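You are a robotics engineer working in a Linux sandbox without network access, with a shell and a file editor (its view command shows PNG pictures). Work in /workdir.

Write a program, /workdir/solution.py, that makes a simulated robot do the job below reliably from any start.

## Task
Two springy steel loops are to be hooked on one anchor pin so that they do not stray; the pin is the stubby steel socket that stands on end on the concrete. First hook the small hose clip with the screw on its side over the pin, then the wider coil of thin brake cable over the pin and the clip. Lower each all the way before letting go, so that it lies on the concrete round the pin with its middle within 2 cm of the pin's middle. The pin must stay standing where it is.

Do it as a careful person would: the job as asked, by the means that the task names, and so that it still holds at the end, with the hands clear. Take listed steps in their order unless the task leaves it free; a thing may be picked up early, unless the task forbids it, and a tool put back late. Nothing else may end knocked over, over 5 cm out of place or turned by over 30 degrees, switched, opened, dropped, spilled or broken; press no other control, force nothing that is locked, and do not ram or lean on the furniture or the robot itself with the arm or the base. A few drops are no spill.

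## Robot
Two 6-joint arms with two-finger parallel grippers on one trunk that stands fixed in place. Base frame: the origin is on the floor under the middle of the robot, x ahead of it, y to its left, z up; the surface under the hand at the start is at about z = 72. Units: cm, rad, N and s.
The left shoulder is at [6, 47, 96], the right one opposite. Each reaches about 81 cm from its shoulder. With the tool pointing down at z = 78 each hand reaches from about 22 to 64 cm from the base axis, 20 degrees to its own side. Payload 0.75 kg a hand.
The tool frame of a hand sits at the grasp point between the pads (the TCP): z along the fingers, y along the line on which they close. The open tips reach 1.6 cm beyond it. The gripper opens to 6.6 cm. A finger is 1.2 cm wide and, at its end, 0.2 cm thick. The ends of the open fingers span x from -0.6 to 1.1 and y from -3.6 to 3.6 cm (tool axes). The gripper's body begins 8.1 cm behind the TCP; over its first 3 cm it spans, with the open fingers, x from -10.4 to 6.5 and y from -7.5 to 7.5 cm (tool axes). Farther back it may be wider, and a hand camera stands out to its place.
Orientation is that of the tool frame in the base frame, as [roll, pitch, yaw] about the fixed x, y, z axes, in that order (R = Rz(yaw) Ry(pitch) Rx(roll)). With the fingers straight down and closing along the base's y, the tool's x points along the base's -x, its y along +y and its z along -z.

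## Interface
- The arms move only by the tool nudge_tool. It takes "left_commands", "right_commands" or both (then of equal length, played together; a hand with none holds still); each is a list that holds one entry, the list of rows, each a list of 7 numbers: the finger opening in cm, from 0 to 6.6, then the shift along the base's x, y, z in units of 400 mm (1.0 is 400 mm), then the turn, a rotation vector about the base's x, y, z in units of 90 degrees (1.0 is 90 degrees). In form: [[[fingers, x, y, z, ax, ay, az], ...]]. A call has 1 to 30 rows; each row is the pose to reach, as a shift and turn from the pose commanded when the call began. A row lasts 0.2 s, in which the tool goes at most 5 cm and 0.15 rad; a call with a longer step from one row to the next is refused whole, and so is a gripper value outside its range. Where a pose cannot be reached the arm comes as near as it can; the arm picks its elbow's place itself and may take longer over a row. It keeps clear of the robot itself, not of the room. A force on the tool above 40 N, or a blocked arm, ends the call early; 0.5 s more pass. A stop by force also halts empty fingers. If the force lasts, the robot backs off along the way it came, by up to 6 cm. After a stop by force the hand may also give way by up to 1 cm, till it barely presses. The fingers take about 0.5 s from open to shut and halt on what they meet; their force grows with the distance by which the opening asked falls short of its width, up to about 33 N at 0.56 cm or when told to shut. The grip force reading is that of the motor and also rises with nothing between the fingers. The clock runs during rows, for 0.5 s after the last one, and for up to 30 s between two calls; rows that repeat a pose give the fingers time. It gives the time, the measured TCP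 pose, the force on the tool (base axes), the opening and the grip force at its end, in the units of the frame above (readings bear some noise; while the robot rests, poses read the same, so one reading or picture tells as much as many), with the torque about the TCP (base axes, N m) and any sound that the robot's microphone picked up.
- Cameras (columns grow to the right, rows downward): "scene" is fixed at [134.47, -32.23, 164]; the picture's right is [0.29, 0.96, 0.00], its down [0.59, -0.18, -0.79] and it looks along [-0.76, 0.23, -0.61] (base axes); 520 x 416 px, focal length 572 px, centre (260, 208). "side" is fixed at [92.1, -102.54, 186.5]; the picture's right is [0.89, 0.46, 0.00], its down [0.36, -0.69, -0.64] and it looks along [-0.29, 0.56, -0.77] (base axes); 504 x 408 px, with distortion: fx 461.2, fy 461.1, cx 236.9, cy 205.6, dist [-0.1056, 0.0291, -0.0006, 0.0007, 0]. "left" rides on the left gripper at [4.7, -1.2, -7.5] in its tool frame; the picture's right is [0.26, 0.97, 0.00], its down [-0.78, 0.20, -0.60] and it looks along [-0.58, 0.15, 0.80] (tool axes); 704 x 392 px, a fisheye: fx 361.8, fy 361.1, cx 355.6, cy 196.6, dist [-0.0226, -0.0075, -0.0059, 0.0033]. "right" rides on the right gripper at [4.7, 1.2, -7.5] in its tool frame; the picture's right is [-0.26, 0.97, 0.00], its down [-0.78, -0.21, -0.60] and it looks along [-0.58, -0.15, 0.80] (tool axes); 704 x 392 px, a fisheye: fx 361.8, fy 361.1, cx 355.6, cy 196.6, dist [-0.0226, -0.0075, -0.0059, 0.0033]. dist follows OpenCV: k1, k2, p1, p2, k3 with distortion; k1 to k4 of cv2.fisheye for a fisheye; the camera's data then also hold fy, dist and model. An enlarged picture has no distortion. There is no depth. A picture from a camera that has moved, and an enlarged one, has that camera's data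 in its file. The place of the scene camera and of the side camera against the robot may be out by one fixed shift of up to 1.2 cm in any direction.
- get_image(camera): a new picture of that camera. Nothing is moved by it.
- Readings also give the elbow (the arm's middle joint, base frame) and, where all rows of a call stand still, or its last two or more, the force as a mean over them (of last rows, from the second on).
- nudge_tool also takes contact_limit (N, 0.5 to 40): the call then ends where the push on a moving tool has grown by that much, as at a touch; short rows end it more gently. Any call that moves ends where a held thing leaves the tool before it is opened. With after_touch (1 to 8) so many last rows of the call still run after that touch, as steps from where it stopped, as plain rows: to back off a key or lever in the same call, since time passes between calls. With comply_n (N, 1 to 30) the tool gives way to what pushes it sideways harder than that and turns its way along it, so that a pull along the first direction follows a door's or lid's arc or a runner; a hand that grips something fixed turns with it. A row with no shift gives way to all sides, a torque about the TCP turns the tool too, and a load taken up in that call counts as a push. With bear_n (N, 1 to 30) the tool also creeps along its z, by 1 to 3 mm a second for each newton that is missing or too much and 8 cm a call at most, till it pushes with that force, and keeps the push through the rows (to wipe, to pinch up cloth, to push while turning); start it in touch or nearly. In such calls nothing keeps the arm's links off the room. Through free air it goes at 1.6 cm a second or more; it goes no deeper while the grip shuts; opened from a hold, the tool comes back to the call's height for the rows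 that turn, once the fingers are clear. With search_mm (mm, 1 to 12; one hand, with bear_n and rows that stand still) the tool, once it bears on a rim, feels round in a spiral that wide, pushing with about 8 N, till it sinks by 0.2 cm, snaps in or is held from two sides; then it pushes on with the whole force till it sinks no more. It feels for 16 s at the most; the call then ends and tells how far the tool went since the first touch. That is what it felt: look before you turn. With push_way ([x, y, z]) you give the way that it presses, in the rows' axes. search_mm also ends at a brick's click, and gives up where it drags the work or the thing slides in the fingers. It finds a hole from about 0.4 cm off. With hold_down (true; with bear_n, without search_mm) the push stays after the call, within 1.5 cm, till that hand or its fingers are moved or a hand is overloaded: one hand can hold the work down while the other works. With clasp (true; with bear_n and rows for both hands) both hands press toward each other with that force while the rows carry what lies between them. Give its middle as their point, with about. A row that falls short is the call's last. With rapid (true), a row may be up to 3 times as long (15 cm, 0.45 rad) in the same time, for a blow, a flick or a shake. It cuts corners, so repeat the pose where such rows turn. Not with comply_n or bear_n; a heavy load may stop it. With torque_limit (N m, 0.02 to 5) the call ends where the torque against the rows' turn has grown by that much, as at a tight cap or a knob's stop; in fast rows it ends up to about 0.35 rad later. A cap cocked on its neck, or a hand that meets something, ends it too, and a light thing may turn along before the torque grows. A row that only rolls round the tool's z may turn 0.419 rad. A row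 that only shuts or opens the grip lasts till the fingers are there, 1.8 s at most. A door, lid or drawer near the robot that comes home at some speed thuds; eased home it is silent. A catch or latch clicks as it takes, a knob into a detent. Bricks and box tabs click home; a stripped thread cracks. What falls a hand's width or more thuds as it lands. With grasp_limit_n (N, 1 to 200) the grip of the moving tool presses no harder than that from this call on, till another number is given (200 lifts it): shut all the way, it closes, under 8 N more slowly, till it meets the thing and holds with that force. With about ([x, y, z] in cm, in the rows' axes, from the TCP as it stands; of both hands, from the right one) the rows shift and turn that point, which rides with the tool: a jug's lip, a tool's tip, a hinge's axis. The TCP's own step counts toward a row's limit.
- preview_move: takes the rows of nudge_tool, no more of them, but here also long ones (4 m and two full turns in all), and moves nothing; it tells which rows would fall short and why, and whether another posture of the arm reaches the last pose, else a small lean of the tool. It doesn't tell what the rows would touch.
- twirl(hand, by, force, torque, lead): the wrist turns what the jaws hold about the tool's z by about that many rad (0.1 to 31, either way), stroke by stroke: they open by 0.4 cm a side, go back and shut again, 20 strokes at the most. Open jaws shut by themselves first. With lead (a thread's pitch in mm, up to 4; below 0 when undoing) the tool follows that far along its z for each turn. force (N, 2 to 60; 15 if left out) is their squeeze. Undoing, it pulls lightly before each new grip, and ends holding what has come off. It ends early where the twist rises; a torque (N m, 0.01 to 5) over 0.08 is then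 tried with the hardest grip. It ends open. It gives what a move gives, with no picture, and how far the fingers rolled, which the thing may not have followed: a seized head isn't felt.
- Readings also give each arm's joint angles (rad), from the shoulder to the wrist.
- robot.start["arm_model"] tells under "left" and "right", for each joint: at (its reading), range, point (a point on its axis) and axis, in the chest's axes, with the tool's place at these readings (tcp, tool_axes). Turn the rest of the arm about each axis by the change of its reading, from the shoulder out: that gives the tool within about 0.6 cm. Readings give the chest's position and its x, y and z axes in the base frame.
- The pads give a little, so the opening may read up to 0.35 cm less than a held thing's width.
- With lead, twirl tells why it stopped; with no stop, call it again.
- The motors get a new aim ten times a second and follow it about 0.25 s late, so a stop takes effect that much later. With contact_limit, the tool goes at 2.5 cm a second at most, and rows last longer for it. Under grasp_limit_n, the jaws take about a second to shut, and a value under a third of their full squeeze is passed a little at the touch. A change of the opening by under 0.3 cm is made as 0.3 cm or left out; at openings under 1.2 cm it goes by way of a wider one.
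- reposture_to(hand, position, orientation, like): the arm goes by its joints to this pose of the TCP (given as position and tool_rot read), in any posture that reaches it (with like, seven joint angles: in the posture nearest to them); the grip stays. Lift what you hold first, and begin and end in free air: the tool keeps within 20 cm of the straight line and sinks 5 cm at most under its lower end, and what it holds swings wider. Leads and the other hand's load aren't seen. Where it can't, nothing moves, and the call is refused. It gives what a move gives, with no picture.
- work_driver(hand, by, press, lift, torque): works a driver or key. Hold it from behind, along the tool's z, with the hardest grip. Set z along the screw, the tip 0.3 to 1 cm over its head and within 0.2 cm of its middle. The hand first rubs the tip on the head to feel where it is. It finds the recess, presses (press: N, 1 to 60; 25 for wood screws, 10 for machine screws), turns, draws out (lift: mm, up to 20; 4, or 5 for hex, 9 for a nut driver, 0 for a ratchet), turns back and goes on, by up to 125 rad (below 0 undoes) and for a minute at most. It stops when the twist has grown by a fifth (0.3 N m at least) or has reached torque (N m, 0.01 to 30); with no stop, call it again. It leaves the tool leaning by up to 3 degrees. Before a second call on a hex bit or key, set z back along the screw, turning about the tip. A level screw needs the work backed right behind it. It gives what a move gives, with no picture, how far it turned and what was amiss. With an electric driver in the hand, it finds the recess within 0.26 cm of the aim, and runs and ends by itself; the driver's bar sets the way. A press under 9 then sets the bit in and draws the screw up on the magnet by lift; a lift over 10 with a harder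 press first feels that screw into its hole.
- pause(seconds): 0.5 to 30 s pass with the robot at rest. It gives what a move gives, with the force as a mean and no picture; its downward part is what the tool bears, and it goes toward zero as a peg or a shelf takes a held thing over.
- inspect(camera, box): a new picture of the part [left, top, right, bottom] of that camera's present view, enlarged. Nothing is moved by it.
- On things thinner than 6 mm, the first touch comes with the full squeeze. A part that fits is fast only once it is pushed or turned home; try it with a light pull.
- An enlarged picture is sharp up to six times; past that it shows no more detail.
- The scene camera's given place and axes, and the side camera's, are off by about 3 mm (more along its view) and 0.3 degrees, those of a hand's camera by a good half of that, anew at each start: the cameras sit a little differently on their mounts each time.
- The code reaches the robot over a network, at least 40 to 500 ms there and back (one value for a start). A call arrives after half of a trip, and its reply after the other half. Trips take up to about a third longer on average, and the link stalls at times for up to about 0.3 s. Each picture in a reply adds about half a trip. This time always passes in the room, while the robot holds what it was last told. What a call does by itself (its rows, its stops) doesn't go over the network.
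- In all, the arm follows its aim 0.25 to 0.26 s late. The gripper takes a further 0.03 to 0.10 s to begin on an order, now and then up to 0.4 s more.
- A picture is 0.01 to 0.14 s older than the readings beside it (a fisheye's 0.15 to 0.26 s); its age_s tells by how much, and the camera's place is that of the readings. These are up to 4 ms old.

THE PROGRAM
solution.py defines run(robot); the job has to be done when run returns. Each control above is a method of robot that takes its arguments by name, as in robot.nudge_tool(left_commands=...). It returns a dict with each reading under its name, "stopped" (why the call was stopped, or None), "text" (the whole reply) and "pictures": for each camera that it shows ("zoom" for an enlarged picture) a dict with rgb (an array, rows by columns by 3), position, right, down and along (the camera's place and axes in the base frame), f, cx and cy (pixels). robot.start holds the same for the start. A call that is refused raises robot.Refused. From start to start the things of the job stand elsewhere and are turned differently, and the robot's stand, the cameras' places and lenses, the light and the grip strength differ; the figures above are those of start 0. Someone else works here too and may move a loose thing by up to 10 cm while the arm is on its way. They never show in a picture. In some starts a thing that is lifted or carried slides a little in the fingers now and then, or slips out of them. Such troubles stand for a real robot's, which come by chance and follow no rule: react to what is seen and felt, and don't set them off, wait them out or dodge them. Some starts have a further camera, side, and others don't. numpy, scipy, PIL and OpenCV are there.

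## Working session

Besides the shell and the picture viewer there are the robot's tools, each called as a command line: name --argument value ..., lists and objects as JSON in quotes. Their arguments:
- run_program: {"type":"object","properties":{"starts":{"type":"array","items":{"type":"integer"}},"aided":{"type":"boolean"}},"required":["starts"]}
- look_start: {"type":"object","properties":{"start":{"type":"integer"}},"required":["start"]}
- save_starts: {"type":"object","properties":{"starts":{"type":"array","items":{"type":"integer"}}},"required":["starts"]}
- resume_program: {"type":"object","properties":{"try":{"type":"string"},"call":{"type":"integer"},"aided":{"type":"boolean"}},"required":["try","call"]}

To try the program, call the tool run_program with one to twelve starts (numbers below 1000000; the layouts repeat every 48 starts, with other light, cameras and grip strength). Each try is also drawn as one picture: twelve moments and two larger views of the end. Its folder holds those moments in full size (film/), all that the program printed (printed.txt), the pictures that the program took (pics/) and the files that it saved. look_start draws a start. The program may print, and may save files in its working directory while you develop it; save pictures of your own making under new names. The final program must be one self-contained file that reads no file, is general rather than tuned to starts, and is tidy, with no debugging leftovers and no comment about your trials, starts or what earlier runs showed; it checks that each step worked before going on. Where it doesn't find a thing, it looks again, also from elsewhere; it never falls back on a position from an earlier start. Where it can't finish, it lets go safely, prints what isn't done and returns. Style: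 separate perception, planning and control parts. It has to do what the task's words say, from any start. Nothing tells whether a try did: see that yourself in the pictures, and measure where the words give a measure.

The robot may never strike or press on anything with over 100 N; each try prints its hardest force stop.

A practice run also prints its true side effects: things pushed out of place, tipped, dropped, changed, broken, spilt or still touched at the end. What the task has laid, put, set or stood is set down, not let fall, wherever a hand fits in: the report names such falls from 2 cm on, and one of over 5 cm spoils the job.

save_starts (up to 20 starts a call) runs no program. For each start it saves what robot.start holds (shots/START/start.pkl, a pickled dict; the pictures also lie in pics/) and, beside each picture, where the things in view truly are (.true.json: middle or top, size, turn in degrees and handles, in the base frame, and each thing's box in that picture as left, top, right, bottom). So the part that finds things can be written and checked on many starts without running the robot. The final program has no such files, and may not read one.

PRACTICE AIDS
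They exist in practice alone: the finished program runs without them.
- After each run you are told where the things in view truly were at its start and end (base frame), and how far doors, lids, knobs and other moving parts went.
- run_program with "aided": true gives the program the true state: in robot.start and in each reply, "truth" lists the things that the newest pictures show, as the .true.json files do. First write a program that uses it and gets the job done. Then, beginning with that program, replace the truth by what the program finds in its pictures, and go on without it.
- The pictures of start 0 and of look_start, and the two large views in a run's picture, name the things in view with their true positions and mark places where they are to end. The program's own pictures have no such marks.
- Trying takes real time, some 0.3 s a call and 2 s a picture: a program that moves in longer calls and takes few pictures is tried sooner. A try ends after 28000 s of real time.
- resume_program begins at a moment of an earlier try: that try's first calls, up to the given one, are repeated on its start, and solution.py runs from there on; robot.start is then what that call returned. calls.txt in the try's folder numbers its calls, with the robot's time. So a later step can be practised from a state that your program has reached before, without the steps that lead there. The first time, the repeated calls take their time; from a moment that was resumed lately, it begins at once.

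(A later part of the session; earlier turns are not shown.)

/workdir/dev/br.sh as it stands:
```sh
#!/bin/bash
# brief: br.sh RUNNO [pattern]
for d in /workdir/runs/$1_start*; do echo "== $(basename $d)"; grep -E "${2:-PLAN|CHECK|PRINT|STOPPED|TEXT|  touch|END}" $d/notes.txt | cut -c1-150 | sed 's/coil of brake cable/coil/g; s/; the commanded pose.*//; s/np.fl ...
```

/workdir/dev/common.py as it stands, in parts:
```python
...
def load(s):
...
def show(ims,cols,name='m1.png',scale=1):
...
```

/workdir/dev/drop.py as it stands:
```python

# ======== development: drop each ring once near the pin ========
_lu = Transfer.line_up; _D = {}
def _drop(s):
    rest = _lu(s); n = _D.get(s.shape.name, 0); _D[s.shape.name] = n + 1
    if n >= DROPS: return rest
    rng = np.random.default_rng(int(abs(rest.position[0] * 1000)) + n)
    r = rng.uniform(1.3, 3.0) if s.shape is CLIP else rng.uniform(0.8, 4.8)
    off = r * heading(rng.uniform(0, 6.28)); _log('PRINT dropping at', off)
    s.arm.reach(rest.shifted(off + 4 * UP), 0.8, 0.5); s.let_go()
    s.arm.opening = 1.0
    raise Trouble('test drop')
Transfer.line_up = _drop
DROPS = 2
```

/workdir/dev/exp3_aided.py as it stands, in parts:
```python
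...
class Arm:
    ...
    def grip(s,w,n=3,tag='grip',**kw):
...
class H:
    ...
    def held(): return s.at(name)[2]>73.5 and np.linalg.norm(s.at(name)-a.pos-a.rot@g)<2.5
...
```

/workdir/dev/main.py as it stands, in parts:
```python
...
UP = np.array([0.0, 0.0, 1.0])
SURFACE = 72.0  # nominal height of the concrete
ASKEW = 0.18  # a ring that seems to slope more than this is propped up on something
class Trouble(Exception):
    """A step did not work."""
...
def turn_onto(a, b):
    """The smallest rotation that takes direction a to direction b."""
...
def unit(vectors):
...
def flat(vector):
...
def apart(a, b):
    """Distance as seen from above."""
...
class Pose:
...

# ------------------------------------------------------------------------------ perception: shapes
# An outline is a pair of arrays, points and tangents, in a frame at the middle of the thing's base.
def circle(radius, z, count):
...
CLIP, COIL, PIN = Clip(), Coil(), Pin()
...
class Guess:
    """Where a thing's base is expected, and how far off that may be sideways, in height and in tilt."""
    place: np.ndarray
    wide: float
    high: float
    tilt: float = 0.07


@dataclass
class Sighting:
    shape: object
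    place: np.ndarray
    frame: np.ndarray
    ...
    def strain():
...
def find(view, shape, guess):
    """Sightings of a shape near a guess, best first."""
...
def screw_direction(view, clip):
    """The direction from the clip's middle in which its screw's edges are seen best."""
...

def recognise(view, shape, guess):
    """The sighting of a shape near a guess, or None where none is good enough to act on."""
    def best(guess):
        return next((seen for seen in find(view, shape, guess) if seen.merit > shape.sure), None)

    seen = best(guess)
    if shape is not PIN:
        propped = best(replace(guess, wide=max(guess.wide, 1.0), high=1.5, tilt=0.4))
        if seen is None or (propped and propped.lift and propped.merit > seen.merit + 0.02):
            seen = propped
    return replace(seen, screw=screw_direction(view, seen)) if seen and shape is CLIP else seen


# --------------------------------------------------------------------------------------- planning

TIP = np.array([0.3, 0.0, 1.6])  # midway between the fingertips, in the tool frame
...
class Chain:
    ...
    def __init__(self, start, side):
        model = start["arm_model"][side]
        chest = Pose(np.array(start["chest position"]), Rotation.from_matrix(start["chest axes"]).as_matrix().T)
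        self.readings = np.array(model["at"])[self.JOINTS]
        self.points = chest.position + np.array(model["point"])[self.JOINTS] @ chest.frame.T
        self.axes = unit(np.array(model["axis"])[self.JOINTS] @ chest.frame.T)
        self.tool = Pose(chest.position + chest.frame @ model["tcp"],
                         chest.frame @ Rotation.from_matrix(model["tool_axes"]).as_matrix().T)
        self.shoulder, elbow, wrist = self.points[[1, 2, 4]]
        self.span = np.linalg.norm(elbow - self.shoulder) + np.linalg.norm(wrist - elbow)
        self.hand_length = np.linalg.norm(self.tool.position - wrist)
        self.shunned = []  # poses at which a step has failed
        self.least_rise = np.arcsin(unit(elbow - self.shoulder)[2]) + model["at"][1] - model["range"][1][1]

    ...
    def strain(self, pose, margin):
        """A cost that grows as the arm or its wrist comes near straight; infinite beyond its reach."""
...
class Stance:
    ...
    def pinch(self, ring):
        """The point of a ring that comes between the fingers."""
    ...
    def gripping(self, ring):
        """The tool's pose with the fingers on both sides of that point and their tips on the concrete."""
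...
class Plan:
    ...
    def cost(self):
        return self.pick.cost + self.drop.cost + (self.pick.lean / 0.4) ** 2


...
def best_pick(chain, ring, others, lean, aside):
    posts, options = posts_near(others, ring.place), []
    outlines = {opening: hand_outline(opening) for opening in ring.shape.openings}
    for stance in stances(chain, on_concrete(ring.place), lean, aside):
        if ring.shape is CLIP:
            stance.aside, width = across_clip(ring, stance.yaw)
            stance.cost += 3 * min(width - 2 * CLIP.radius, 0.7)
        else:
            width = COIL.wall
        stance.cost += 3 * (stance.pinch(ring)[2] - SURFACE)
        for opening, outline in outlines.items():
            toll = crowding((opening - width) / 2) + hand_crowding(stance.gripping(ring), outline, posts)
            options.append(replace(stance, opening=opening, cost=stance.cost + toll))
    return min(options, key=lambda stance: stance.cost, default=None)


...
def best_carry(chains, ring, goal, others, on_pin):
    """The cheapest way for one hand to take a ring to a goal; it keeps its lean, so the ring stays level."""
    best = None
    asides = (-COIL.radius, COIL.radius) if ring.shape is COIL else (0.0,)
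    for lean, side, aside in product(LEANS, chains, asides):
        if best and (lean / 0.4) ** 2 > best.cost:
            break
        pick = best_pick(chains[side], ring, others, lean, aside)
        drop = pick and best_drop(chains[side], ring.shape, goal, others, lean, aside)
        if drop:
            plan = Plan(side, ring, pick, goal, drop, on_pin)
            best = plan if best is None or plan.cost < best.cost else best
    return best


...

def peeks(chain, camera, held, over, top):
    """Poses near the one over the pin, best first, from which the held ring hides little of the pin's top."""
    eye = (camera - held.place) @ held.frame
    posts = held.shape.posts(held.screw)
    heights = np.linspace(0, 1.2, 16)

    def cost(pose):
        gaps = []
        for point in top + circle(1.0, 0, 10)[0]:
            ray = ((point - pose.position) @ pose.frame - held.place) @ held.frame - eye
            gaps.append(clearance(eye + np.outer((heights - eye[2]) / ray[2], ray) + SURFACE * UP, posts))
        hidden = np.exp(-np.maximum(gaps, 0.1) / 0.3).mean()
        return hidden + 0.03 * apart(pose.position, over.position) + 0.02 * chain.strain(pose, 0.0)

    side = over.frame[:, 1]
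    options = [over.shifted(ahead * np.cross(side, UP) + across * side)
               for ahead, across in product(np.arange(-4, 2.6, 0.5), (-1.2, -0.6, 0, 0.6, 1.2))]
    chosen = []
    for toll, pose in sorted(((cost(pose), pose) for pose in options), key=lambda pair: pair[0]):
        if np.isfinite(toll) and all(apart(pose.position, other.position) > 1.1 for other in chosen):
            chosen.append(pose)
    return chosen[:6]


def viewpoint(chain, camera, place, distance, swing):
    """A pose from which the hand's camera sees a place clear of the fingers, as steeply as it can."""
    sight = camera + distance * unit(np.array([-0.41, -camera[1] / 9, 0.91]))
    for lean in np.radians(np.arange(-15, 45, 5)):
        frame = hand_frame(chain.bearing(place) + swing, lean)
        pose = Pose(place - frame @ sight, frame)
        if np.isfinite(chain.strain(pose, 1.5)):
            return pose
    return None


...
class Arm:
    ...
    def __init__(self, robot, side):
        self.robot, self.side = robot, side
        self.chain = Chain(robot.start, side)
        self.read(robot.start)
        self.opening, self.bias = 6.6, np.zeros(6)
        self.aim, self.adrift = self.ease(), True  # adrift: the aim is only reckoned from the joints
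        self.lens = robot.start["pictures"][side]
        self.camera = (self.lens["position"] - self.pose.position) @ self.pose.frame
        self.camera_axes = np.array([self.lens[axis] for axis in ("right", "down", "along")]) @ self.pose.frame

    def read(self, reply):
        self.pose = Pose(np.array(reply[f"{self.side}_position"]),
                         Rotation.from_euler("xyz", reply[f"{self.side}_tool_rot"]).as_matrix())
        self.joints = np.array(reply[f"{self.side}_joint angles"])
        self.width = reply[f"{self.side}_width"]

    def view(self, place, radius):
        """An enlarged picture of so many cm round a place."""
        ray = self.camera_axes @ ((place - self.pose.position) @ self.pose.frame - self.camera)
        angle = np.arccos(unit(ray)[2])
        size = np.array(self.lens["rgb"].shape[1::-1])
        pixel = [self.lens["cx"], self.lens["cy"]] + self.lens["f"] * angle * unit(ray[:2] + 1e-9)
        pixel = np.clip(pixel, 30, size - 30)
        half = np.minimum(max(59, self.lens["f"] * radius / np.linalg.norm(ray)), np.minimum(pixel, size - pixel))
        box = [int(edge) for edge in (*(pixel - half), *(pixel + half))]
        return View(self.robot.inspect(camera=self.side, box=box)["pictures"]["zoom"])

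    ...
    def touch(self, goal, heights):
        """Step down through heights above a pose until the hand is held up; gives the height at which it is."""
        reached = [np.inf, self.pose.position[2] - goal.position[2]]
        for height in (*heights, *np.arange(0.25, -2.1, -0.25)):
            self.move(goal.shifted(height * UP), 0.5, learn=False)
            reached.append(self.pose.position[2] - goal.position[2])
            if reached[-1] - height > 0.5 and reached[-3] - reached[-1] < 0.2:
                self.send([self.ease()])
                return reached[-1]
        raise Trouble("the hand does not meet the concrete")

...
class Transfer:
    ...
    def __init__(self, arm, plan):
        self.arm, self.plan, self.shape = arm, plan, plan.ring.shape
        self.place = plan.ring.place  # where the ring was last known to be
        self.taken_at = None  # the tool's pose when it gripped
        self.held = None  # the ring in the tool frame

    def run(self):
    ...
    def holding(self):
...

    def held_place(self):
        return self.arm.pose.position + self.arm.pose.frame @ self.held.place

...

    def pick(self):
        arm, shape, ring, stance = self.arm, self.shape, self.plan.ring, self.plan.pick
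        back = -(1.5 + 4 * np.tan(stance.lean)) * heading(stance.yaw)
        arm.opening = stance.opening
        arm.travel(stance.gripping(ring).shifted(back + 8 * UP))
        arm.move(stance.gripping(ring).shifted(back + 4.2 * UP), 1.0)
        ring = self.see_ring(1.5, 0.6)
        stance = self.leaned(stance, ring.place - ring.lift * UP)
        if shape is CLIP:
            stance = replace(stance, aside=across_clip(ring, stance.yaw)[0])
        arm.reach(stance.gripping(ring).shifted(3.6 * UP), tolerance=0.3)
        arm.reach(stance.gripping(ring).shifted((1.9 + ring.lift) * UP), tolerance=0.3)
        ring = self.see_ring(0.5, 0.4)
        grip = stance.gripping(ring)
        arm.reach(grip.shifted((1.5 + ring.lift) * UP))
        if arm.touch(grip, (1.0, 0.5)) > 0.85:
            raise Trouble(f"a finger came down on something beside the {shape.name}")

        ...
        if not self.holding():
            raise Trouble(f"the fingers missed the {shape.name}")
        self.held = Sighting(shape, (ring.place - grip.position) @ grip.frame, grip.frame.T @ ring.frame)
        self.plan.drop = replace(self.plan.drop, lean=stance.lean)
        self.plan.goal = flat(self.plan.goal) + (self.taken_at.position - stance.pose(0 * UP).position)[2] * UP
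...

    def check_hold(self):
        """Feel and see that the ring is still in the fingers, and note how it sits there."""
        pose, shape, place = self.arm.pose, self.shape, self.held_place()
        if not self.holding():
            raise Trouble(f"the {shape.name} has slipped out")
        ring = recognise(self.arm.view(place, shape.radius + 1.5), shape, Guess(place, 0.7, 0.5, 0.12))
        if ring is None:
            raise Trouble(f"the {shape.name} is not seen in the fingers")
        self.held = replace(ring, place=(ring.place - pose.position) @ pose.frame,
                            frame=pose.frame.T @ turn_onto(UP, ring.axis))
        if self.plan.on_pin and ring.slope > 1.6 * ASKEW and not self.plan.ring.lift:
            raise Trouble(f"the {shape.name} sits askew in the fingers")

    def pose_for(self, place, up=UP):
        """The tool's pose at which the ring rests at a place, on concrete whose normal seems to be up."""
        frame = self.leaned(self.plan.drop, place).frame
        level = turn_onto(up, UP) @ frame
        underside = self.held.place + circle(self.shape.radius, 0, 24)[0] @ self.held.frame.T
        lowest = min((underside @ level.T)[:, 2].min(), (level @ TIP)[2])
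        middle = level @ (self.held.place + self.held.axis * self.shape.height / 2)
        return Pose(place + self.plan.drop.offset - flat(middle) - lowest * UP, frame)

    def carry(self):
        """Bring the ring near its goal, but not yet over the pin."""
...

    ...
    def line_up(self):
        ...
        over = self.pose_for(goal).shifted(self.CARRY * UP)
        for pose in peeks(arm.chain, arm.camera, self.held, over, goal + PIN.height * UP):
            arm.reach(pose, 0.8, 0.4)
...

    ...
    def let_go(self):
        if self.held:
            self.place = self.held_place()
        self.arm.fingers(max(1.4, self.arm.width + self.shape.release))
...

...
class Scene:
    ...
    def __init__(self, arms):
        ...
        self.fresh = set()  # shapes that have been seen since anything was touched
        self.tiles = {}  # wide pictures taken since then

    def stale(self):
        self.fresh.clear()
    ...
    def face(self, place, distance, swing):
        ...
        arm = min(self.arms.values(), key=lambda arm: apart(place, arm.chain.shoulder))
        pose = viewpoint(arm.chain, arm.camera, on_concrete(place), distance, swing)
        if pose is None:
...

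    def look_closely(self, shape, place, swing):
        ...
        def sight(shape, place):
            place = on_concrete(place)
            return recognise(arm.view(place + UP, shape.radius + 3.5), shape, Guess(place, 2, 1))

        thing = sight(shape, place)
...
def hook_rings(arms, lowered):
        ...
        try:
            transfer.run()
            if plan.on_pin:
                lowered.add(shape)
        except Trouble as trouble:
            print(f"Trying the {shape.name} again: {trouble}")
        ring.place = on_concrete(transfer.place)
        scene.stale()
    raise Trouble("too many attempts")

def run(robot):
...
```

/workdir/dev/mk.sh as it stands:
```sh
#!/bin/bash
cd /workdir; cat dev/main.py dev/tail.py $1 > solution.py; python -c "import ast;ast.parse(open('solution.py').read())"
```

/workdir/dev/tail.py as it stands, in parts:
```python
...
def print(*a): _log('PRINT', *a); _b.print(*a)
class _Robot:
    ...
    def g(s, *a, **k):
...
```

View /workdir/dev/m1.png

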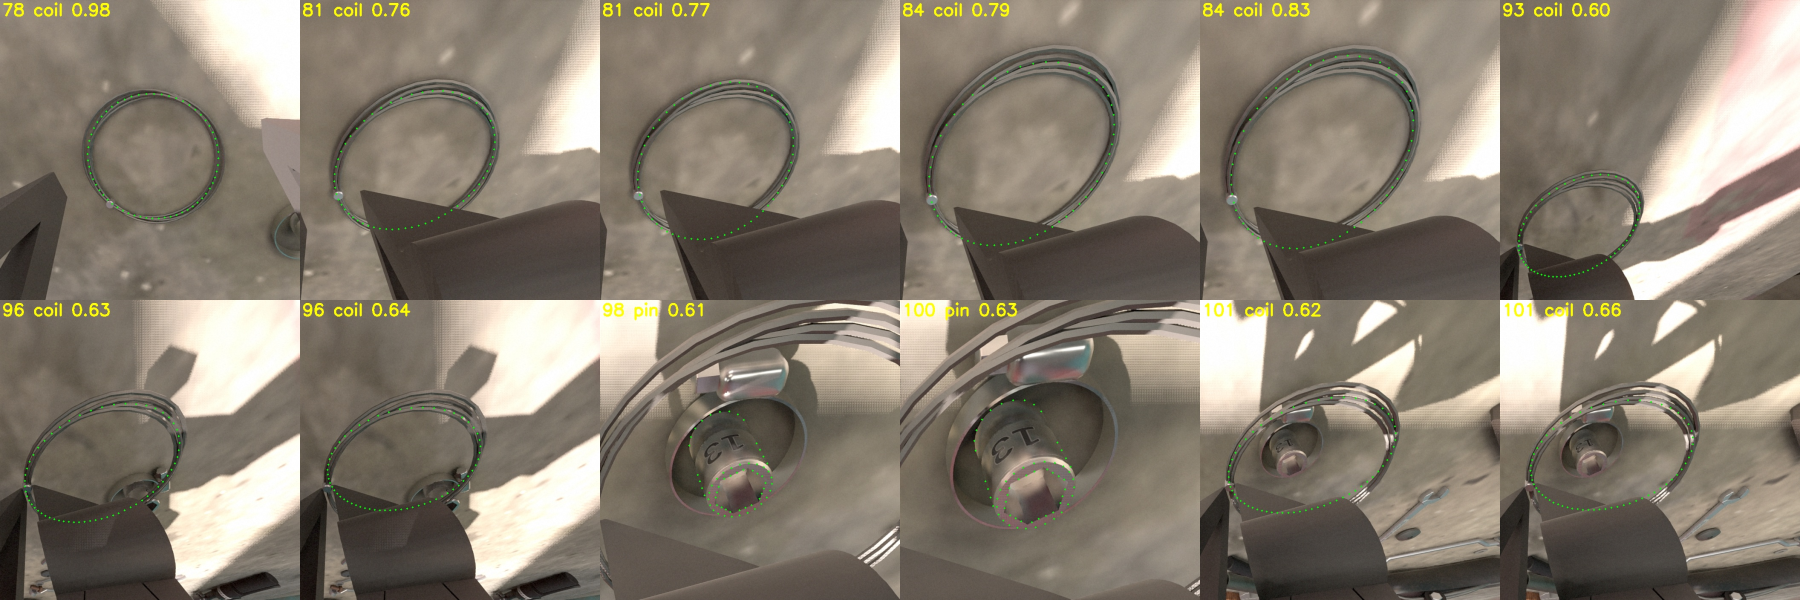

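```bash
cd /workdir/dev; cat > edlib.py <<'E'
class Ed:
    def __init__(s,f='main.py'): s.f=f; s.s=open(f).read()
    def rep(s,a,b,n=1):
        assert s.s.count(a)==n,(a,s.s.count(a)); s.s=s.s.replace(a,b)
    def between(s,a,b,new):
        i=s.s.index(a); j=s.s.index(b,i); s.s=s.s[:i]+new+s.s[j:]
    def save(s): open(s.f,'w').write(s.s)
E
cat > ed2.py <<'E'
from edlib import Ed
e=Ed(); rep,between=e.rep,e.between
rep('''    tilt: float = 0.07

''','''    tilt: float = 0.07

    def loosened(self):
        """The guess for a ring that may be propped up on something."""
        return Guess(self.place, max(self.wide, 1.0), 1.5, 0.4)

''')
between('def recognise(','# --------------------------------------------------------------------------------------- planning','''def recognise(view, shape, guess):
    """The sighting of a shape near a guess, or None where none is good enough to act on."""
    found = find(view, shape, guess)
    if not found or found[0].merit < shape.sure:
        return None
    return replace(found[0], screw=screw_direction(view, found[0])) if shape is CLIP else found[0]


def recognise_fallen(view, shape, guess):
    """The same for a ring that may have come to rest on something."""
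    loose = recognise(view, shape, guess.loosened())
    return loose if loose and loose.lift else recognise(view, shape, guess) or loose


''')
rep('''        self.shunned = []''','''        hand = read_pose(start, side)
        self.camera = (start["pictures"][side]["position"] - hand.position) @ hand.frame  # in the tool frame
        self.shunned = []''')
rep('''# ------------------------------------------------------------------------------ perception: shapes''','''def read_pose(reply, side):
    return Pose(np.array(reply[f"{side}_position"]), Rotation.from_euler("xyz", reply[f"{side}_tool_rot"]).as_matrix())


# ------------------------------------------------------------------------------ perception: shapes''')
rep('''        self.pose = Pose(np.array(reply[f"{self.side}_position"]),
                         Rotation.from_euler("xyz", reply[f"{self.side}_tool_rot"]).as_matrix())
''','''        self.pose = read_pose(reply, self.side)
''')
rep('''        self.camera = (self.lens["position"] - self.pose.position) @ self.pose.frame
''','')
rep("@ self.pose.frame - self.camera)","@ self.pose.frame - self.chain.camera)")
rep("def peeks(chain, camera, held","def peeks(chain, held"); rep("eye = (camera - held.place)","eye = (chain.camera - held.place)")
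rep("peeks(arm.chain, arm.camera, ","peeks(arm.chain, ")
rep("def viewpoint(chain, camera, ","def viewpoint(chain, "); rep("sight = camera + distance * unit(np.array([-0.41, -camera[1] / 9, 0.91]))","sight = chain.camera + distance * unit(np.array([-0.41, -chain.camera[1] / 9, 0.91]))")
rep("viewpoint(arm.chain, arm.camera, ","viewpoint(arm.chain, ")
rep('''            width = COIL.wall
        stance.cost += 3 * (stance.pinch(ring)[2] - SURFACE)
''','''            width = COIL.wall
            stance.cost += 0.8 * (aside * chain.camera[1] > 0)  # on the camera's side a finger hides more of it
            stance.cost += 3 * (stance.pinch(ring)[2] - SURFACE)
''')
rep("np.arange(0.25, -2.1, -0.25)","np.arange(0.25, -3.1, -0.25)")
rep('''        return self.pick.cost + self.drop.cost + (self.pick.lean / 0.4) ** 2
''','''        return self.pick.cost + self.drop.cost + lean_cost(self.pick.lean)


def lean_cost(lean):
    return (lean / 0.4) ** 2 + (lean / 0.65) ** 8
''')
rep("if best and (lean / 0.4) ** 2 > best.cost","if best and lean_cost(lean) > best.cost")
between('    def held_place(self):','    def pick(self):','''    def in_hand(self, ring):
        return self.arm.pose.position + self.arm.pose.frame @ ring.place

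    def leaned(self, stance, pose_of):
        """The stance, leaning a little more where its pose turns out to need that."""
        for extra in np.radians(range(8)):
            option = replace(stance, lean=stance.lean + extra)
            if np.isfinite(self.arm.chain.strain(pose_of(option), 0.4)):
                return option
        raise Trouble(f"the {self.arm.side} hand cannot reach")

    def see_ring(self, place, wide, high):
        view = self.arm.view(place, self.shape.radius + 0.8 + wide)
        guess = Guess(place, wide, high, 0.08)
        ring = None if self.plan.ring.lift else recognise(view, self.shape, guess)
        ring = ring or recognise(view, self.shape, guess.loosened())
        if ring is None or apart(ring.place, place) > 1.2 + 1.1 * wide:
            raise Trouble(f"the {self.shape.name} is not where it was")
        self.place = ring.place
        return ring

''')
rep('''        ring = self.see_ring(1.5, 0.6)
        stance = self.leaned(stance, ring.place - ring.lift * UP)
''','''        ring = self.see_ring(ring.place, 1.5, 0.6)
        stance = self.leaned(stance, lambda option: option.gripping(ring))
''')
rep("self.see_ring(0.5, 0.4)","self.see_ring(ring.place, 0.5, 0.4)")
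rep('''        self.held = Sighting(shape, (ring.place - grip.position) @ grip.frame, grip.frame.T @ ring.frame)
''','''        self.gripped = self.held = replace(ring, place=(ring.place - grip.position) @ grip.frame)
''')
rep('''        self.held = None  # the ring in the tool frame
''','''        self.gripped = self.held = None  # the ring in the tool frame: as it was gripped, and as it was last seen
''')
between('    def check_hold(self):','    def carry(self):','''    def check_hold(self):
        """Feel and see that the ring is still in the fingers, and note how it sits there."""
        if not self.holding():
            raise Trouble(f"the {self.shape.name} has slipped out")
        pose, ring = self.arm.pose, self.see_ring(self.in_hand(self.gripped), 0.8, 0.4)
        self.held = replace(ring, place=(ring.place - pose.position) @ pose.frame,
                            frame=pose.frame.T @ turn_onto(UP, ring.axis))
        if self.plan.on_pin and ring.slope > 1.6 * ASKEW and not self.plan.ring.lift:
            raise Trouble(f"the {self.shape.name} sits askew in the fingers")

    def pose_for(self, place, up=UP):
        """The tool's pose at which the ring rests at a place, on concrete whose normal seems to be up."""
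        underside = self.held.place + circle(self.shape.radius, 0, 24)[0] @ self.held.frame.T
        middle = self.held.place + self.held.axis * self.shape.height / 2

        def resting(stance):
            level = turn_onto(up, UP) @ stance.frame
            lowest = (np.vstack([underside, TIP]) @ level[2]).min()
            return Pose(place + stance.offset - flat(level @ middle) - lowest * UP, stance.frame)

        return resting(self.leaned(self.plan.drop, resting))

''')
rep("self.place = self.held_place()","self.place = self.in_hand(self.held)")
rep('''        self.tiles = {}  # wide pictures taken since then
''','''        self.tiles = {}  # wide pictures taken since then
        self.fallen = set()  # rings that may not lie flat
''')
rep('''            return recognise(arm.view(place + UP, shape.radius + 3.5), shape, Guess(place, 2, 1))
''','''            view = arm.view(place + UP, shape.radius + 3.5)
            return (recognise_fallen if shape in self.fallen else recognise)(view, shape, Guess(place, 2, 1))
''')
rep('''            transfer.run()
            if plan.on_pin:
                lowered.add(shape)
        except Trouble as trouble:
''','''            transfer.run()
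            scene.fallen.discard(shape)
            if plan.on_pin:
                lowered.add(shape)
        except Trouble as trouble:
            scene.fallen.add(shape)
''')
e.save()
E
python ed2.py && python -c "import main" && ./mk.sh dev/drop.py
```

```text
(no output)
```

run_program --starts '[2,8,44,41,29]' --aided true

```text
start 2: the program ran to its end; ended at 438 s after 194 calls; force stops 0; side effects: hose clip tipped; picture: runs/012_start2/film.png
truly, at the start (base frame, cm): hose clip middle [54.2, 19.5, 72.6], turned 35.0 degrees; concrete work stage top [60.0, 12.0, 72.0], turned -90.0 degrees; coiled brake cable middle [31.8, -19.3, 72.2], turned 144.0 degrees; screwdriver middle [65.8, 21.0, 72.8], turned -152.0 degrees; socket middle [40.3, -0.5, 73.4], turned -90.0 degrees; 22 mm washer middle [71.2, 25.4, 72.1], turned -90.0 degrees; 13 mm spanner middle [59.1, -29.0, 72.3], turned -177.0 degrees; steel pin middle [67.9, 5.1, 72.3], turned -177.0 degrees; pliers handle middle [61.8, -22.0, 72.6], turned to 0.0 degrees (shut 0.0, open 28.0); 10 mm spanner middle [73.0, 12.8, 72.3], turned 152.0 degrees; red pliers middle [62.3, -24.2, 72.6], turned 2.0 degrees; pliers handle middle [62.7, -16.4, 72.5], turned to 0.0 degrees (shut 0.0, open 28.0); black pliers middle [62.5, -17.5, 72.5], turned 10.0 degrees; crank dust cap middle [75.0, 15.0, 72.4], turned -90.0 degrees; crank dust cap middle [74.2, 8.4, 72.4], turned -90.0 degrees; 15 mm spanner middle [74.6, 39.7, 72.4], turned 165.0 degrees
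truly, at the end (base frame, cm): hose clip middle [41.8, -2.1, 73.9], turned 87.0 degrees; concrete work stage top [60.0, 12.0, 72.0], turned -90.0 degrees; coiled brake cable middle [31.8, -19.3, 72.2], turned 144.0 degrees; open tin middle [28.0, -49.0, 75.7], turned -90.0 degrees; 13 mm spanner middle [59.1, -29.0, 72.3], turned -177.0 degrees; pedal middle [36.3, -64.1, 73.0], turned -10.0 degrees; red pliers middle [62.3, -24.2, 72.6], turned 2.0 degrees; pliers handle middle [61.8, -22.0, 72.6], turned to 0.0 degrees (shut 0.0, open 28.0); socket middle [40.3, -0.5, 73.4], turned -90.0 degrees; screwdriver middle [65.8, 21.0, 72.8], turned -152.0 degrees; pedal platform middle [36.0, -65.4, 73.0], turned to 0.0 degrees (shut 0.0, open 360.0); black pliers middle [62.5, -17.5, 72.5], turned 10.0 degrees; pliers handle middle [62.7, -16.4, 72.5], turned to 0.0 degrees (shut 0.0, open 28.0); grease jar middle [67.6, -49.5, 77.3], turned -90.0 degrees
truly, parts that move: pliers handle turns from 0 (shut) to 28 (open) degrees: 0 at the start, 0 to 0 on the way, 0 at the end; pliers handle turns from 0 (shut) to 28 (open) degrees: 0 at the start, 0 to 0 on the way, 0 at the end; pedal platform turns from 0 (shut) to 360 (open) degrees: 0 at the start, 0 to 0 on the way, 0 at the end; pliers handle turns from 0 (shut) to 28 (open) degrees: 0 at the start, 0 to 0 on the way, 0 at the end; sliding jaw slides from 0 (shut) to 30 (open) mm: 24 at the start, 24 to 24 on the way, 24 at the end
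Trying the hose clip again: test drop
Not done: the hose clip was not found. Not hooked: hose clip and coil of brake cable.

start 8: the program ran to its end; ended at 470 s after 205 calls; force stops 0; side effects: hose clip tipped; picture: runs/012_start8/film.png
truly, at the start (base frame, cm): hose clip middle [45.0, 11.0, 72.6], turned 74.0 degrees; concrete work stage top [60.0, 12.0, 72.0], turned -90.0 degrees; coiled brake cable middle [46.8, -16.2, 72.2], turned 84.0 degrees; socket middle [34.4, -3.5, 73.4], turned -90.0 degrees; screwdriver middle [65.8, 21.0, 72.8], turned -152.0 degrees; 13 mm spanner middle [59.1, -29.0, 72.3], turned -177.0 degrees; pliers handle middle [61.8, -22.0, 72.6], turned to 0.0 degrees (shut 0.0, open 28.0); red pliers middle [62.3, -24.2, 72.6], turned 2.0 degrees; pliers handle middle [62.7, -16.4, 72.5], turned to 0.0 degrees (shut 0.0, open 28.0); black pliers middle [62.5, -17.5, 72.5], turned 10.0 degrees; steel pin middle [67.9, 5.1, 72.3], turned -177.0 degrees; open tin middle [28.0, -49.0, 75.7], turned -90.0 degrees; 10 mm spanner middle [73.0, 12.8, 72.3], turned 152.0 degrees; 22 mm washer middle [71.2, 25.4, 72.1], turned -90.0 degrees; crank dust cap middle [75.0, 15.0, 72.4], turned -90.0 degrees; crank dust cap middle [74.2, 8.4, 72.4], turned -90.0 degrees
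truly, at the end (base frame, cm): hose clip middle [34.8, -7.3, 74.4], turned 19.0 degrees; concrete work stage top [60.0, 12.0, 72.0], turned -90.0 degrees; coiled brake cable middle [46.8, -16.2, 72.2], turned 84.0 degrees; open tin middle [28.0, -49.0, 75.7], turned -90.0 degrees; 13 mm spanner middle [59.1, -29.0, 72.3], turned -177.0 degrees; socket middle [34.4, -3.5, 73.4], turned -90.0 degrees; pedal middle [36.3, -64.1, 73.0], turned -10.0 degrees; red pliers middle [62.3, -24.2, 72.6], turned 2.0 degrees; pliers handle middle [61.8, -22.0, 72.6], turned to 0.0 degrees (shut 0.0, open 28.0); pedal platform middle [36.0, -65.4, 73.0], turned to 0.0 degrees (shut 0.0, open 360.0); screwdriver middle [65.8, 21.0, 72.8], turned -152.0 degrees; black pliers middle [62.5, -17.5, 72.5], turned 10.0 degrees; pliers handle middle [62.7, -16.4, 72.5], turned to 0.0 degrees (shut 0.0, open 28.0); grease jar middle [67.6, -49.5, 77.3], turned -90.0 degrees
truly, parts that move: pliers handle turns from 0 (shut) to 28 (open) degrees: 0 at the start, 0 to 0 on the way, 0 at the end; pliers handle turns from 0 (shut) to 28 (open) degrees: 0 at the start, 0 to 0 on the way, 0 at the end; pedal platform turns from 0 (shut) to 360 (open) degrees: 0 at the start, 0 to 0 on the way, 0 at the end; pliers handle turns from 0 (shut) to 28 (open) degrees: 0 at the start, 0 to 0 on the way, 0 at the end; sliding jaw slides from 0 (shut) to 30 (open) mm: 24 at the start, 24 to 24 on the way, 24 at the end; thumb screw turns from 0 (shut) to 2400 (open) degrees: 1920 at the start, 1920 to 1920 on the way, 1920 at the end; green wheel turns from 0 (shut) to 360 (open) degrees: 0 at the start, 0 to 0 on the way, 0 at the end
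Trying the hose clip again: the hose clip is not where it was
Trying the hose clip again: test drop
Not done: the hose clip was not found. Not hooked: hose clip and coil of brake cable.

start 44: the program ran to its end; ended at 893 s after 468 calls; force stops 0; side effects: none; picture: runs/012_start44/film.png
truly, at the start (base frame, cm): hose clip middle [30.4, 9.3, 72.6], turned 11.0 degrees; concrete work stage top [60.0, 12.0, 72.0], turned -90.0 degrees; coiled brake cable middle [41.4, -29.7, 72.2], turned -93.0 degrees; socket middle [36.8, 2.2, 73.4], turned -90.0 degrees; open tin middle [28.0, -49.0, 75.7], turned -90.0 degrees; 13 mm spanner middle [59.1, -29.0, 72.3], turned -177.0 degrees; red pliers middle [62.3, -24.2, 72.6], turned 2.0 degrees; pliers handle middle [61.8, -22.0, 72.6], turned to 0.0 degrees (shut 0.0, open 28.0); screwdriver middle [65.8, 21.1, 72.8], turned -152.0 degrees; black pliers middle [62.5, -17.5, 72.5], turned 10.0 degrees; pliers handle middle [62.7, -16.4, 72.5], turned to 0.0 degrees (shut 0.0, open 28.0); steel pin middle [67.9, 5.1, 72.3], turned -177.0 degrees; pedal middle [36.3, -64.1, 73.0], turned -10.0 degrees; grease jar middle [67.6, -49.5, 77.3], turned -90.0 degrees; 10 mm spanner middle [73.0, 12.8, 72.3], turned 152.0 degrees; pedal platform middle [36.0, -65.4, 73.0], turned to 0.0 degrees (shut 0.0, open 360.0)
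truly, at the end (base frame, cm): hose clip middle [36.6, 2.1, 72.6], turned -49.0 degrees; concrete work stage top [60.0, 12.0, 72.0], turned -90.0 degrees; coiled brake cable middle [36.7, 2.1, 72.2], turned -140.0 degrees; open tin middle [28.0, -49.0, 75.7], turned -90.0 degrees; 13 mm spanner middle [59.1, -29.0, 72.3], turned -177.0 degrees; pedal middle [36.3, -64.1, 73.0], turned -10.0 degrees; socket middle [36.8, 2.2, 73.4], turned -90.0 degrees; red pliers middle [62.3, -24.2, 72.6], turned 2.0 degrees; pliers handle middle [61.8, -22.0, 72.6], turned to 0.0 degrees (shut 0.0, open 28.0); pedal platform middle [36.0, -65.4, 73.0], turned to 0.0 degrees (shut 0.0, open 360.0); screwdriver middle [65.8, 21.1, 72.8], turned -152.0 degrees; black pliers middle [62.5, -17.5, 72.5], turned 10.0 degrees; pliers handle middle [62.7, -16.4, 72.5], turned to 0.0 degrees (shut 0.0, open 28.0); grease jar middle [67.6, -49.5, 77.3], turned -90.0 degrees
truly, parts that move: pliers handle turns from 0 (shut) to 28 (open) degrees: 0 at the start, 0 to 0 on the way, 0 at the end; pliers handle turns from 0 (shut) to 28 (open) degrees: 0 at the start, 0 to 0 on the way, 0 at the end; pedal platform turns from 0 (shut) to 360 (open) degrees: 0 at the start, 0 to 0 on the way, 0 at the end; pliers handle turns from 0 (shut) to 28 (open) degrees: 0 at the start, 0 to 0 on the way, 0 at the end
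Trying the hose clip again: test drop
Trying the hose clip again: the hose clip is not where it was
Trying the hose clip again: test drop
Trying the coil of brake cable again: test drop
Trying the coil of brake cable again: test drop
Both loops lie round the pin.

start 41: the program ran to its end; ended at 460 s after 299 calls; force stops 0; side effects: hose clip tipped; picture: runs/012_start41/film.png
truly, at the start (base frame, cm): hose clip middle [31.1, 16.1, 72.6], turned 36.0 degrees; concrete work stage top [60.0, 17.0, 72.0], turned -90.0 degrees; coiled brake cable middle [33.9, -0.5, 72.2], turned -110.0 degrees; socket middle [36.9, 10.5, 73.4], turned -90.0 degrees; screwdriver middle [65.8, 26.0, 72.8], turned -152.0 degrees; steel pin middle [67.9, 10.1, 72.3], turned -177.0 degrees; 22 mm washer middle [71.2, 30.4, 72.1], turned -90.0 degrees; 10 mm spanner middle [73.0, 17.8, 72.3], turned 152.0 degrees; crank dust cap middle [75.0, 20.0, 72.4], turned -90.0 degrees; crank dust cap middle [74.2, 13.4, 72.4], turned -90.0 degrees; 15 mm spanner middle [74.6, 44.7, 72.4], turned 165.0 degrees
truly, at the end (base frame, cm): hose clip middle [37.1, 10.2, 72.5], turned -165.0 degrees; concrete work stage top [60.0, 17.0, 72.0], turned -90.0 degrees; coiled brake cable middle [37.0, 9.8, 72.2], turned -51.0 degrees; open tin middle [28.0, -44.0, 75.7], turned -90.0 degrees; socket middle [37.3, 10.4, 73.4], turned -96.0 degrees; pedal middle [36.3, -59.1, 73.0], turned -10.0 degrees; pedal platform middle [36.0, -60.4, 73.0], turned to 0.0 degrees (shut 0.0, open 360.0); 13 mm spanner middle [59.1, -24.0, 72.3], turned -177.0 degrees; screwdriver middle [65.8, 26.0, 72.8], turned -152.0 degrees; red pliers middle [62.3, -19.2, 72.6], turned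 2.0 degrees; pliers handle middle [61.8, -17.0, 72.6], turned to 0.0 degrees (shut 0.0, open 28.0); grease jar middle [67.6, -44.5, 77.3], turned -90.0 degrees; black pliers middle [62.5, -12.5, 72.5], turned 10.0 degrees; pliers handle middle [62.7, -11.4, 72.5], turned to 0.0 degrees (shut 0.0, open 28.0)
truly, parts that move: pedal platform turns from 0 (shut) to 360 (open) degrees: 0 at the start, 0 to 0 on the way, 0 at the end; pliers handle turns from 0 (shut) to 28 (open) degrees: 0 at the start, 0 to 0 on the way, 0 at the end; pliers handle turns from 0 (shut) to 28 (open) degrees: 0 at the start, 0 to 0 on the way, 0 at the end
Trying the hose clip again: test drop
Trying the hose clip again: test drop
Trying the coil of brake cable again: test drop
Trying the coil of brake cable again: test drop
Both loops lie round the pin.

start 29: the program ran to its end; ended at 198 s after 104 calls; force stops 0; side effects: hose clip tipped; picture: runs/012_start29/film.png
truly, at the start (base frame, cm): hose clip middle [43.5, 5.2, 72.6], turned 111.0 degrees; concrete work stage top [60.0, 17.0, 72.0], turned -90.0 degrees; coiled brake cable middle [37.6, -6.9, 72.2], turned -63.0 degrees; 13 mm spanner middle [59.1, -24.0, 72.3], turned -177.0 degrees; socket middle [54.9, 5.5, 73.4], turned -90.0 degrees; pliers handle middle [61.8, -17.0, 72.6], turned to 0.0 degrees (shut 0.0, open 28.0); red pliers middle [62.3, -19.2, 72.6], turned 2.0 degrees; screwdriver middle [65.8, 26.0, 72.8], turned -152.0 degrees; black pliers middle [62.5, -12.5, 72.5], turned 10.0 degrees; pliers handle middle [62.7, -11.4, 72.5], turned to 0.0 degrees (shut 0.0, open 28.0); open tin middle [28.0, -44.0, 75.7], turned -90.0 degrees; steel pin middle [67.9, 10.1,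 72.3], turned -177.0 degrees; 10 mm spanner middle [73.0, 17.8, 72.3], turned 152.0 degrees; 22 mm washer middle [71.2, 30.4, 72.1], turned -90.0 degrees; crank dust cap middle [75.0, 20.0, 72.4], turned -90.0 degrees; crank dust cap middle [74.2, 13.4, 72.4], turned -90.0 degrees
truly, at the end (base frame, cm): hose clip middle [62.7, 0.8, 72.5], turned 68.0 degrees; concrete work stage top [60.0, 17.0, 72.0], turned -90.0 degrees; coiled brake cable middle [37.6, -6.9, 72.2], turned -63.0 degrees; open tin middle [28.0, -44.0, 75.7], turned -90.0 degrees; pedal middle [36.3, -59.1, 73.0], turned -10.0 degrees; pedal platform middle [36.0, -60.4, 73.0], turned to 0.0 degrees (shut 0.0, open 360.0); 13 mm spanner middle [59.1, -24.0, 72.3], turned -177.0 degrees; screwdriver middle [65.8, 26.0, 72.8], turned -152.0 degrees; red pliers middle [62.3, -19.2, 72.6], turned 2.0 degrees; pliers handle middle [61.8, -17.0, 72.6], turned to 0.0 degrees (shut 0.0, open 28.0); socket middle [54.9, 5.5, 73.4], turned -90.0 degrees; grease jar middle [67.6, -44.5, 77.3], turned -90.0 degrees; black pliers middle [62.5, -12.5, 72.5], turned 10.0 degrees; pliers handle middle [62.7, -11.4, 72.5], turned to 0.0 degrees (shut 0.0, open 28.0)
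truly, parts that move: pliers handle turns from 0 (shut) to 28 (open) degrees: 0 at the start, 0 to 0 on the way, 0 at the end; pliers handle turns from 0 (shut) to 28 (open) degrees: 0 at the start, 0 to 0 on the way, 0 at the end; pedal platform turns from 0 (shut) to 360 (open) degrees: 0 at the start, 0 to 0 on the way, 0 at the end; pliers handle turns from 0 (shut) to 28 (open) degrees: 0 at the start, 0 to 0 on the way, 0 at the end
Trying the hose clip again: the hose clip is not where it was
Trying the hose clip again: stopped in row 6 (left hand): the held thing left the tool; the commanded pose is now the measured one
Trying the hose clip again: test drop
Not done: no hand can take the hose clip to the pin. Not hooked: hose clip and coil of brake cable.
```

```bash
cd /workdir/dev; for f in ../runs/01*/notes.txt; do d=$(dirname $f); grep "STOPPED.*held thing" $f | while read n rest; do p=$(awk -v n=$n '$1<=n && $2=="width"{x=$1} END{print x}' $f); ph=$(awk -v n=$n '$1<n && $2==">"{x=$3} END{print x}' $f); echo "$(basename $d) grip call $p at $(awk -v n=$p '$1==n{print $2}' $d/calls.txt) slip call $n at $(awk -v n=$n '$1==n{print $2}' $d/calls.txt) prev $(awk -v n=$n '$1==n-1{print $2}' $d/calls.txt) phase $ph $(echo $rest | cut -c1-30)"; done; done; ./br.sh 012 "PLAN|PRINT|  touch" | cut -c1-135; python - <<'E'
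from common import *
import cv2,glob
ims=[]
for s,n in ((2,None),(8,None)):
    N=[l for l in open('/workdir/runs/012_start%d/notes.txt'%s)]
    k=[int(l.split()[0]) for l in N if 'test drop' in l][0]
    import pickle; F=pickle.load(open('/workdir/runs/012_start%d/fits.pkl'%s,'rb'))
    G=[f for f in F if f['n']>k][:3]; print([(g['n'],g['shape'],g['truth']) for g in G if g['shape']=='hose clip'][:1])
    ims+= [(255*(g['pic']['rgb'][...,::-1]/255.)**.7).astype(np.uint8) for g in G[:2]]
show(ims,4,scale=0.64)
E
```

```text
010_start0 grip call 105 at 204.6 slip call 106 at 206.7 prev 204.6 phase fingers STOPPED stopped in row 6 (left
010_start13 grip call 36 at 91.3 slip call 47 at 113.0 prev 108.3 phase check_hold STOPPED stopped in row 2 (left
010_start13 grip call 106 at 216.2 slip call 111 at 227.0 prev 223.7 phase hook STOPPED stopped in row 9 (righ
010_start16 grip call 39 at 97.0 slip call 43 at 102.9 prev 101.7 phase carry STOPPED stopped in row 1 (righ
010_start16 grip call 172 at 309.7 slip call 177 at 320.4 prev 315.8 phase hook STOPPED stopped in row 18 (rig
010_start16 grip call 242 at 420.1 slip call 257 at 442.9 prev 441.2 phase set_down STOPPED stopped in row 4 (righ
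011_start37 grip call 32 at 74.2 slip call 33 at 76.7 prev 74.2 phase fingers STOPPED stopped in row 6 (left
012_start29 grip call 50 at 103.3 slip call 56 at 114.4 prev 110.5 phase line_up STOPPED stopped in row 6 (left
== 012_start2
 23 PLAN hose clip left pin [40.66 -0.44 72.  ] lean 7.0 yaws [-29. -54.] aside -0.0 open 6.6 lift 0.0 off [0. 0. 0.] cost 1.4 screw 30
 38   touch 0.12
 50 PRINT dropping at [ 0.06 -1.55  0.  ]
 54 PRINT Trying the hose clip again: test drop
193 PRINT Not done: the hose clip was not found. Not hooked: hose clip and coil.
== 012_start29
 17 PLAN hose clip left pin [54.75  5.32 72.  ] lean 21.0 yaws [  7. -41.] aside -0.0 open 6.6 lift 0.0 off [0. 0. 0.] cost 2.9 screw 1
 22 PRINT Trying the hose clip again: the hose clip is not where it was
 31 PLAN hose clip left pin [54.39  4.9  72.  ] lean 21.0 yaws [ 28. -41.] aside -0.0 open 6.6 lift 0.0 off [0. 0. 0.] cost 3.8 screw 2
 49   touch 0.05
 59 PRINT Trying the hose clip again: stopped in row 6 (left hand): the held thing left the tool
 62 PLAN hose clip left pin [54.7   5.16 72.  ] lean 18.0 yaws [-29. -41.] aside -0.0 open 6.6 lift 0.0 off [0. 0. 0.] cost 4.0 screw 3
 77   touch 0.19
 90 PRINT dropping at [-0.92 -1.45  0.  ]
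 93 PRINT Trying the hose clip again: test drop
102 PRINT Not done: no hand can take the hose clip to the pin. Not hooked: hose clip and coil.
== 012_start41
 12 PLAN hose clip left pin [37.27 11.22 72.  ] lean 0.0 yaws [-50. -49.] aside -0.0 open 6.6 lift 0.0 off [0. 0. 0.] cost 1.6 screw 30
 28   touch -0.35
 40 PRINT dropping at [-2.63  0.68  0.  ]
 43 PRINT Trying the hose clip again: test drop
 46 PLAN hose clip left pin [37.18 11.31 72.  ] lean 0.0 yaws [-42. -49.] aside -0.0 open 6.6 lift 0.0 off [0. 0. 0.] cost 1.1 screw 30
 62   touch -0.33
 74 PRINT dropping at [ 1.08 -1.16  0.  ]
 78 PRINT Trying the hose clip again: test drop
 81 PLAN hose clip left pin [37.19 11.37 72.  ] lean 4.0 yaws [-29. -49.] aside -0.0 open 6.6 lift 0.0 off [0. 0. 0.] cost 2.1 screw 30
 96   touch -0.24
124   touch -0.42
131 PLAN coil left pin [37.15 11.36 72.  ] lean 4.0 yaws [-66. -57.] aside 3.98 open 2.4 lift 0.0 off [ 0.  -0.6  0. ] cost 3.4 screw 0
147   touch -0.16
159 PRINT dropping at [-3.18 -0.9   0.  ]
162 PRINT Trying the coil again: test drop
166 PLAN coil left pin [37.18 11.35 72.  ] lean 0.0 yaws [-58. -57.] aside 3.98 open 2.4 lift 0.0 off [ 0.  -0.6  0. ] cost 4.3 screw 0
184   touch -0.85
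196 PRINT dropping at [-4.41  1.15  0.  ]
200 PRINT Trying the coil again: test drop
204 PLAN coil left RELAY [36. -1. 72.] lean 0.0 yaws [-77. -90.] aside 3.98 open 2.4 lift 1.0 off [0. 0. 0.] cost 1.7 screw 0.0
221   touch -0.69
242   touch -0.66
250 PLAN coil left pin [37.51 11.33 72.  ] lean 4.0 yaws [-106.  -57.] aside 3.98 open 2.4 lift 0.0 off [-0.3 -0.6  0. ] cost 4.2 screw
265   touch 0.07
292   touch -0.71
298 PRINT Both loops lie round the pin.
== 012_start44
 23 PLAN hose clip left pin [36.86  2.09 72.  ] lean 0.0 yaws [-56. -56.] aside -0.0 open 6.6 lift 0.0 off [0. 0. 0.] cost 1.1 screw 27
 36   touch 0.51
 48 PRINT dropping at [-1.91 -1.25  0.  ]
 51 PRINT Trying the hose clip again: test drop
114 PLAN hose clip right RELAY [45.  0. 72.] lean 14.0 yaws [100.  50.] aside -0.0 open 6.6 lift 1.5 off [0. 0. 0.] cost 2.2 screw 302.
119 PRINT Trying the hose clip again: the hose clip is not where it was
183 PLAN hose clip left RELAY [46.  0. 72.] lean 14.0 yaws [-32. -50.] aside -0.0 open 6.6 lift 1.5 off [0. 0. 0.] cost 2.6 screw 302.0
195   touch 0.61
215   touch -0.42
222 PLAN hose clip right pin [36.85  2.11 72.  ] lean 18.0 yaws [81. 18.] aside -0.0 open 6.6 lift 0.0 off [0. 0. 0.] cost 2.2 screw 28
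236   touch 0.07
248 PRINT dropping at [-1.86 -0.89  0.  ]
251 PRINT Trying the hose clip again: test drop
255 PLAN hose clip right RELAY [45.  0. 72.] lean 14.0 yaws [25. 50.] aside -0.0 open 6.6 lift 1.0 off [0. 0. 0.] cost 2.0 screw 212.0
270   touch 0.08
290   touch -0.31
297 PLAN hose clip right pin [36.84  2.09 72.  ] lean 14.0 yaws [50. 26.] aside -0.0 open 6.6 lift 0.0 off [0. 0. 0.] cost 2.1 screw 24
312   touch 0.07
337   touch -0.19
347 PLAN coil right pin [36.8   2.07 72.  ] lean 0.0 yaws [50. 26.] aside 3.98 open 2.4 lift 0.0 off [ 0.  -0.3  0. ] cost 4.8 screw 0.
362   touch -0.21
375 PRINT dropping at [4.39 0.69 0.  ]
379 PRINT Trying the coil again: test drop
384 PLAN coil right pin [36.8   2.07 72.  ] lean 7.0 yaws [48. 26.] aside 3.98 open 2.4 lift 0.0 off [ 0.  -0.3  0. ] cost 5.2 screw 0.
401   touch -0.32
413 PRINT dropping at [-2.82  1.71  0.  ]
416 PRINT Trying the coil again: test drop
421 PLAN coil left pin [36.87  2.08 72.  ] lean 4.0 yaws [-120. -120.] aside 3.98 open 2.4 lift 0.0 off [-0.3  0.   0. ] cost 4.3 screw
437   touch -0.32
461   touch 0.34
467 PRINT Both loops lie round the pin.
== 012_start8
 23 PLAN hose clip left pin [34.43 -3.81 72.  ] lean 7.0 yaws [-44. -61.] aside -0.0 open 6.6 lift 0.0 off [0. 0. 0.] cost 1.4 screw 34
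 28 PRINT Trying the hose clip again: the hose clip is not where it was
 38 PLAN hose clip left pin [34.4  -3.83 72.  ] lean 10.0 yaws [-48. -61.] aside -0.0 open 6.6 lift 0.0 off [0. 0. 0.] cost 1.6 screw 3
 56   touch -0.27
 69 PRINT dropping at [-1.9  -1.36  0.  ]
 73 PRINT Trying the hose clip again: test drop
204 PRINT Not done: the hose clip was not found. Not hooked: hose clip and coil.
[(58, 'hose clip', {'name': 'hose clip', 'centre': [41.8, -2.1, 73.9], 'size': [4.2, 4.9, 1.2], 'yaw': 87.0, 'tilt': 91, 'foot_top_z': [70.9, 76.8]})]
[(77, 'hose clip', {'name': 'hose clip', 'centre': [34.8, -7.3, 74.4], 'size': [4.2, 4.9, 1.2], 'yaw': 19.0, 'tilt': 92, 'foot_top_z': [71.9, 76.9]})]
```

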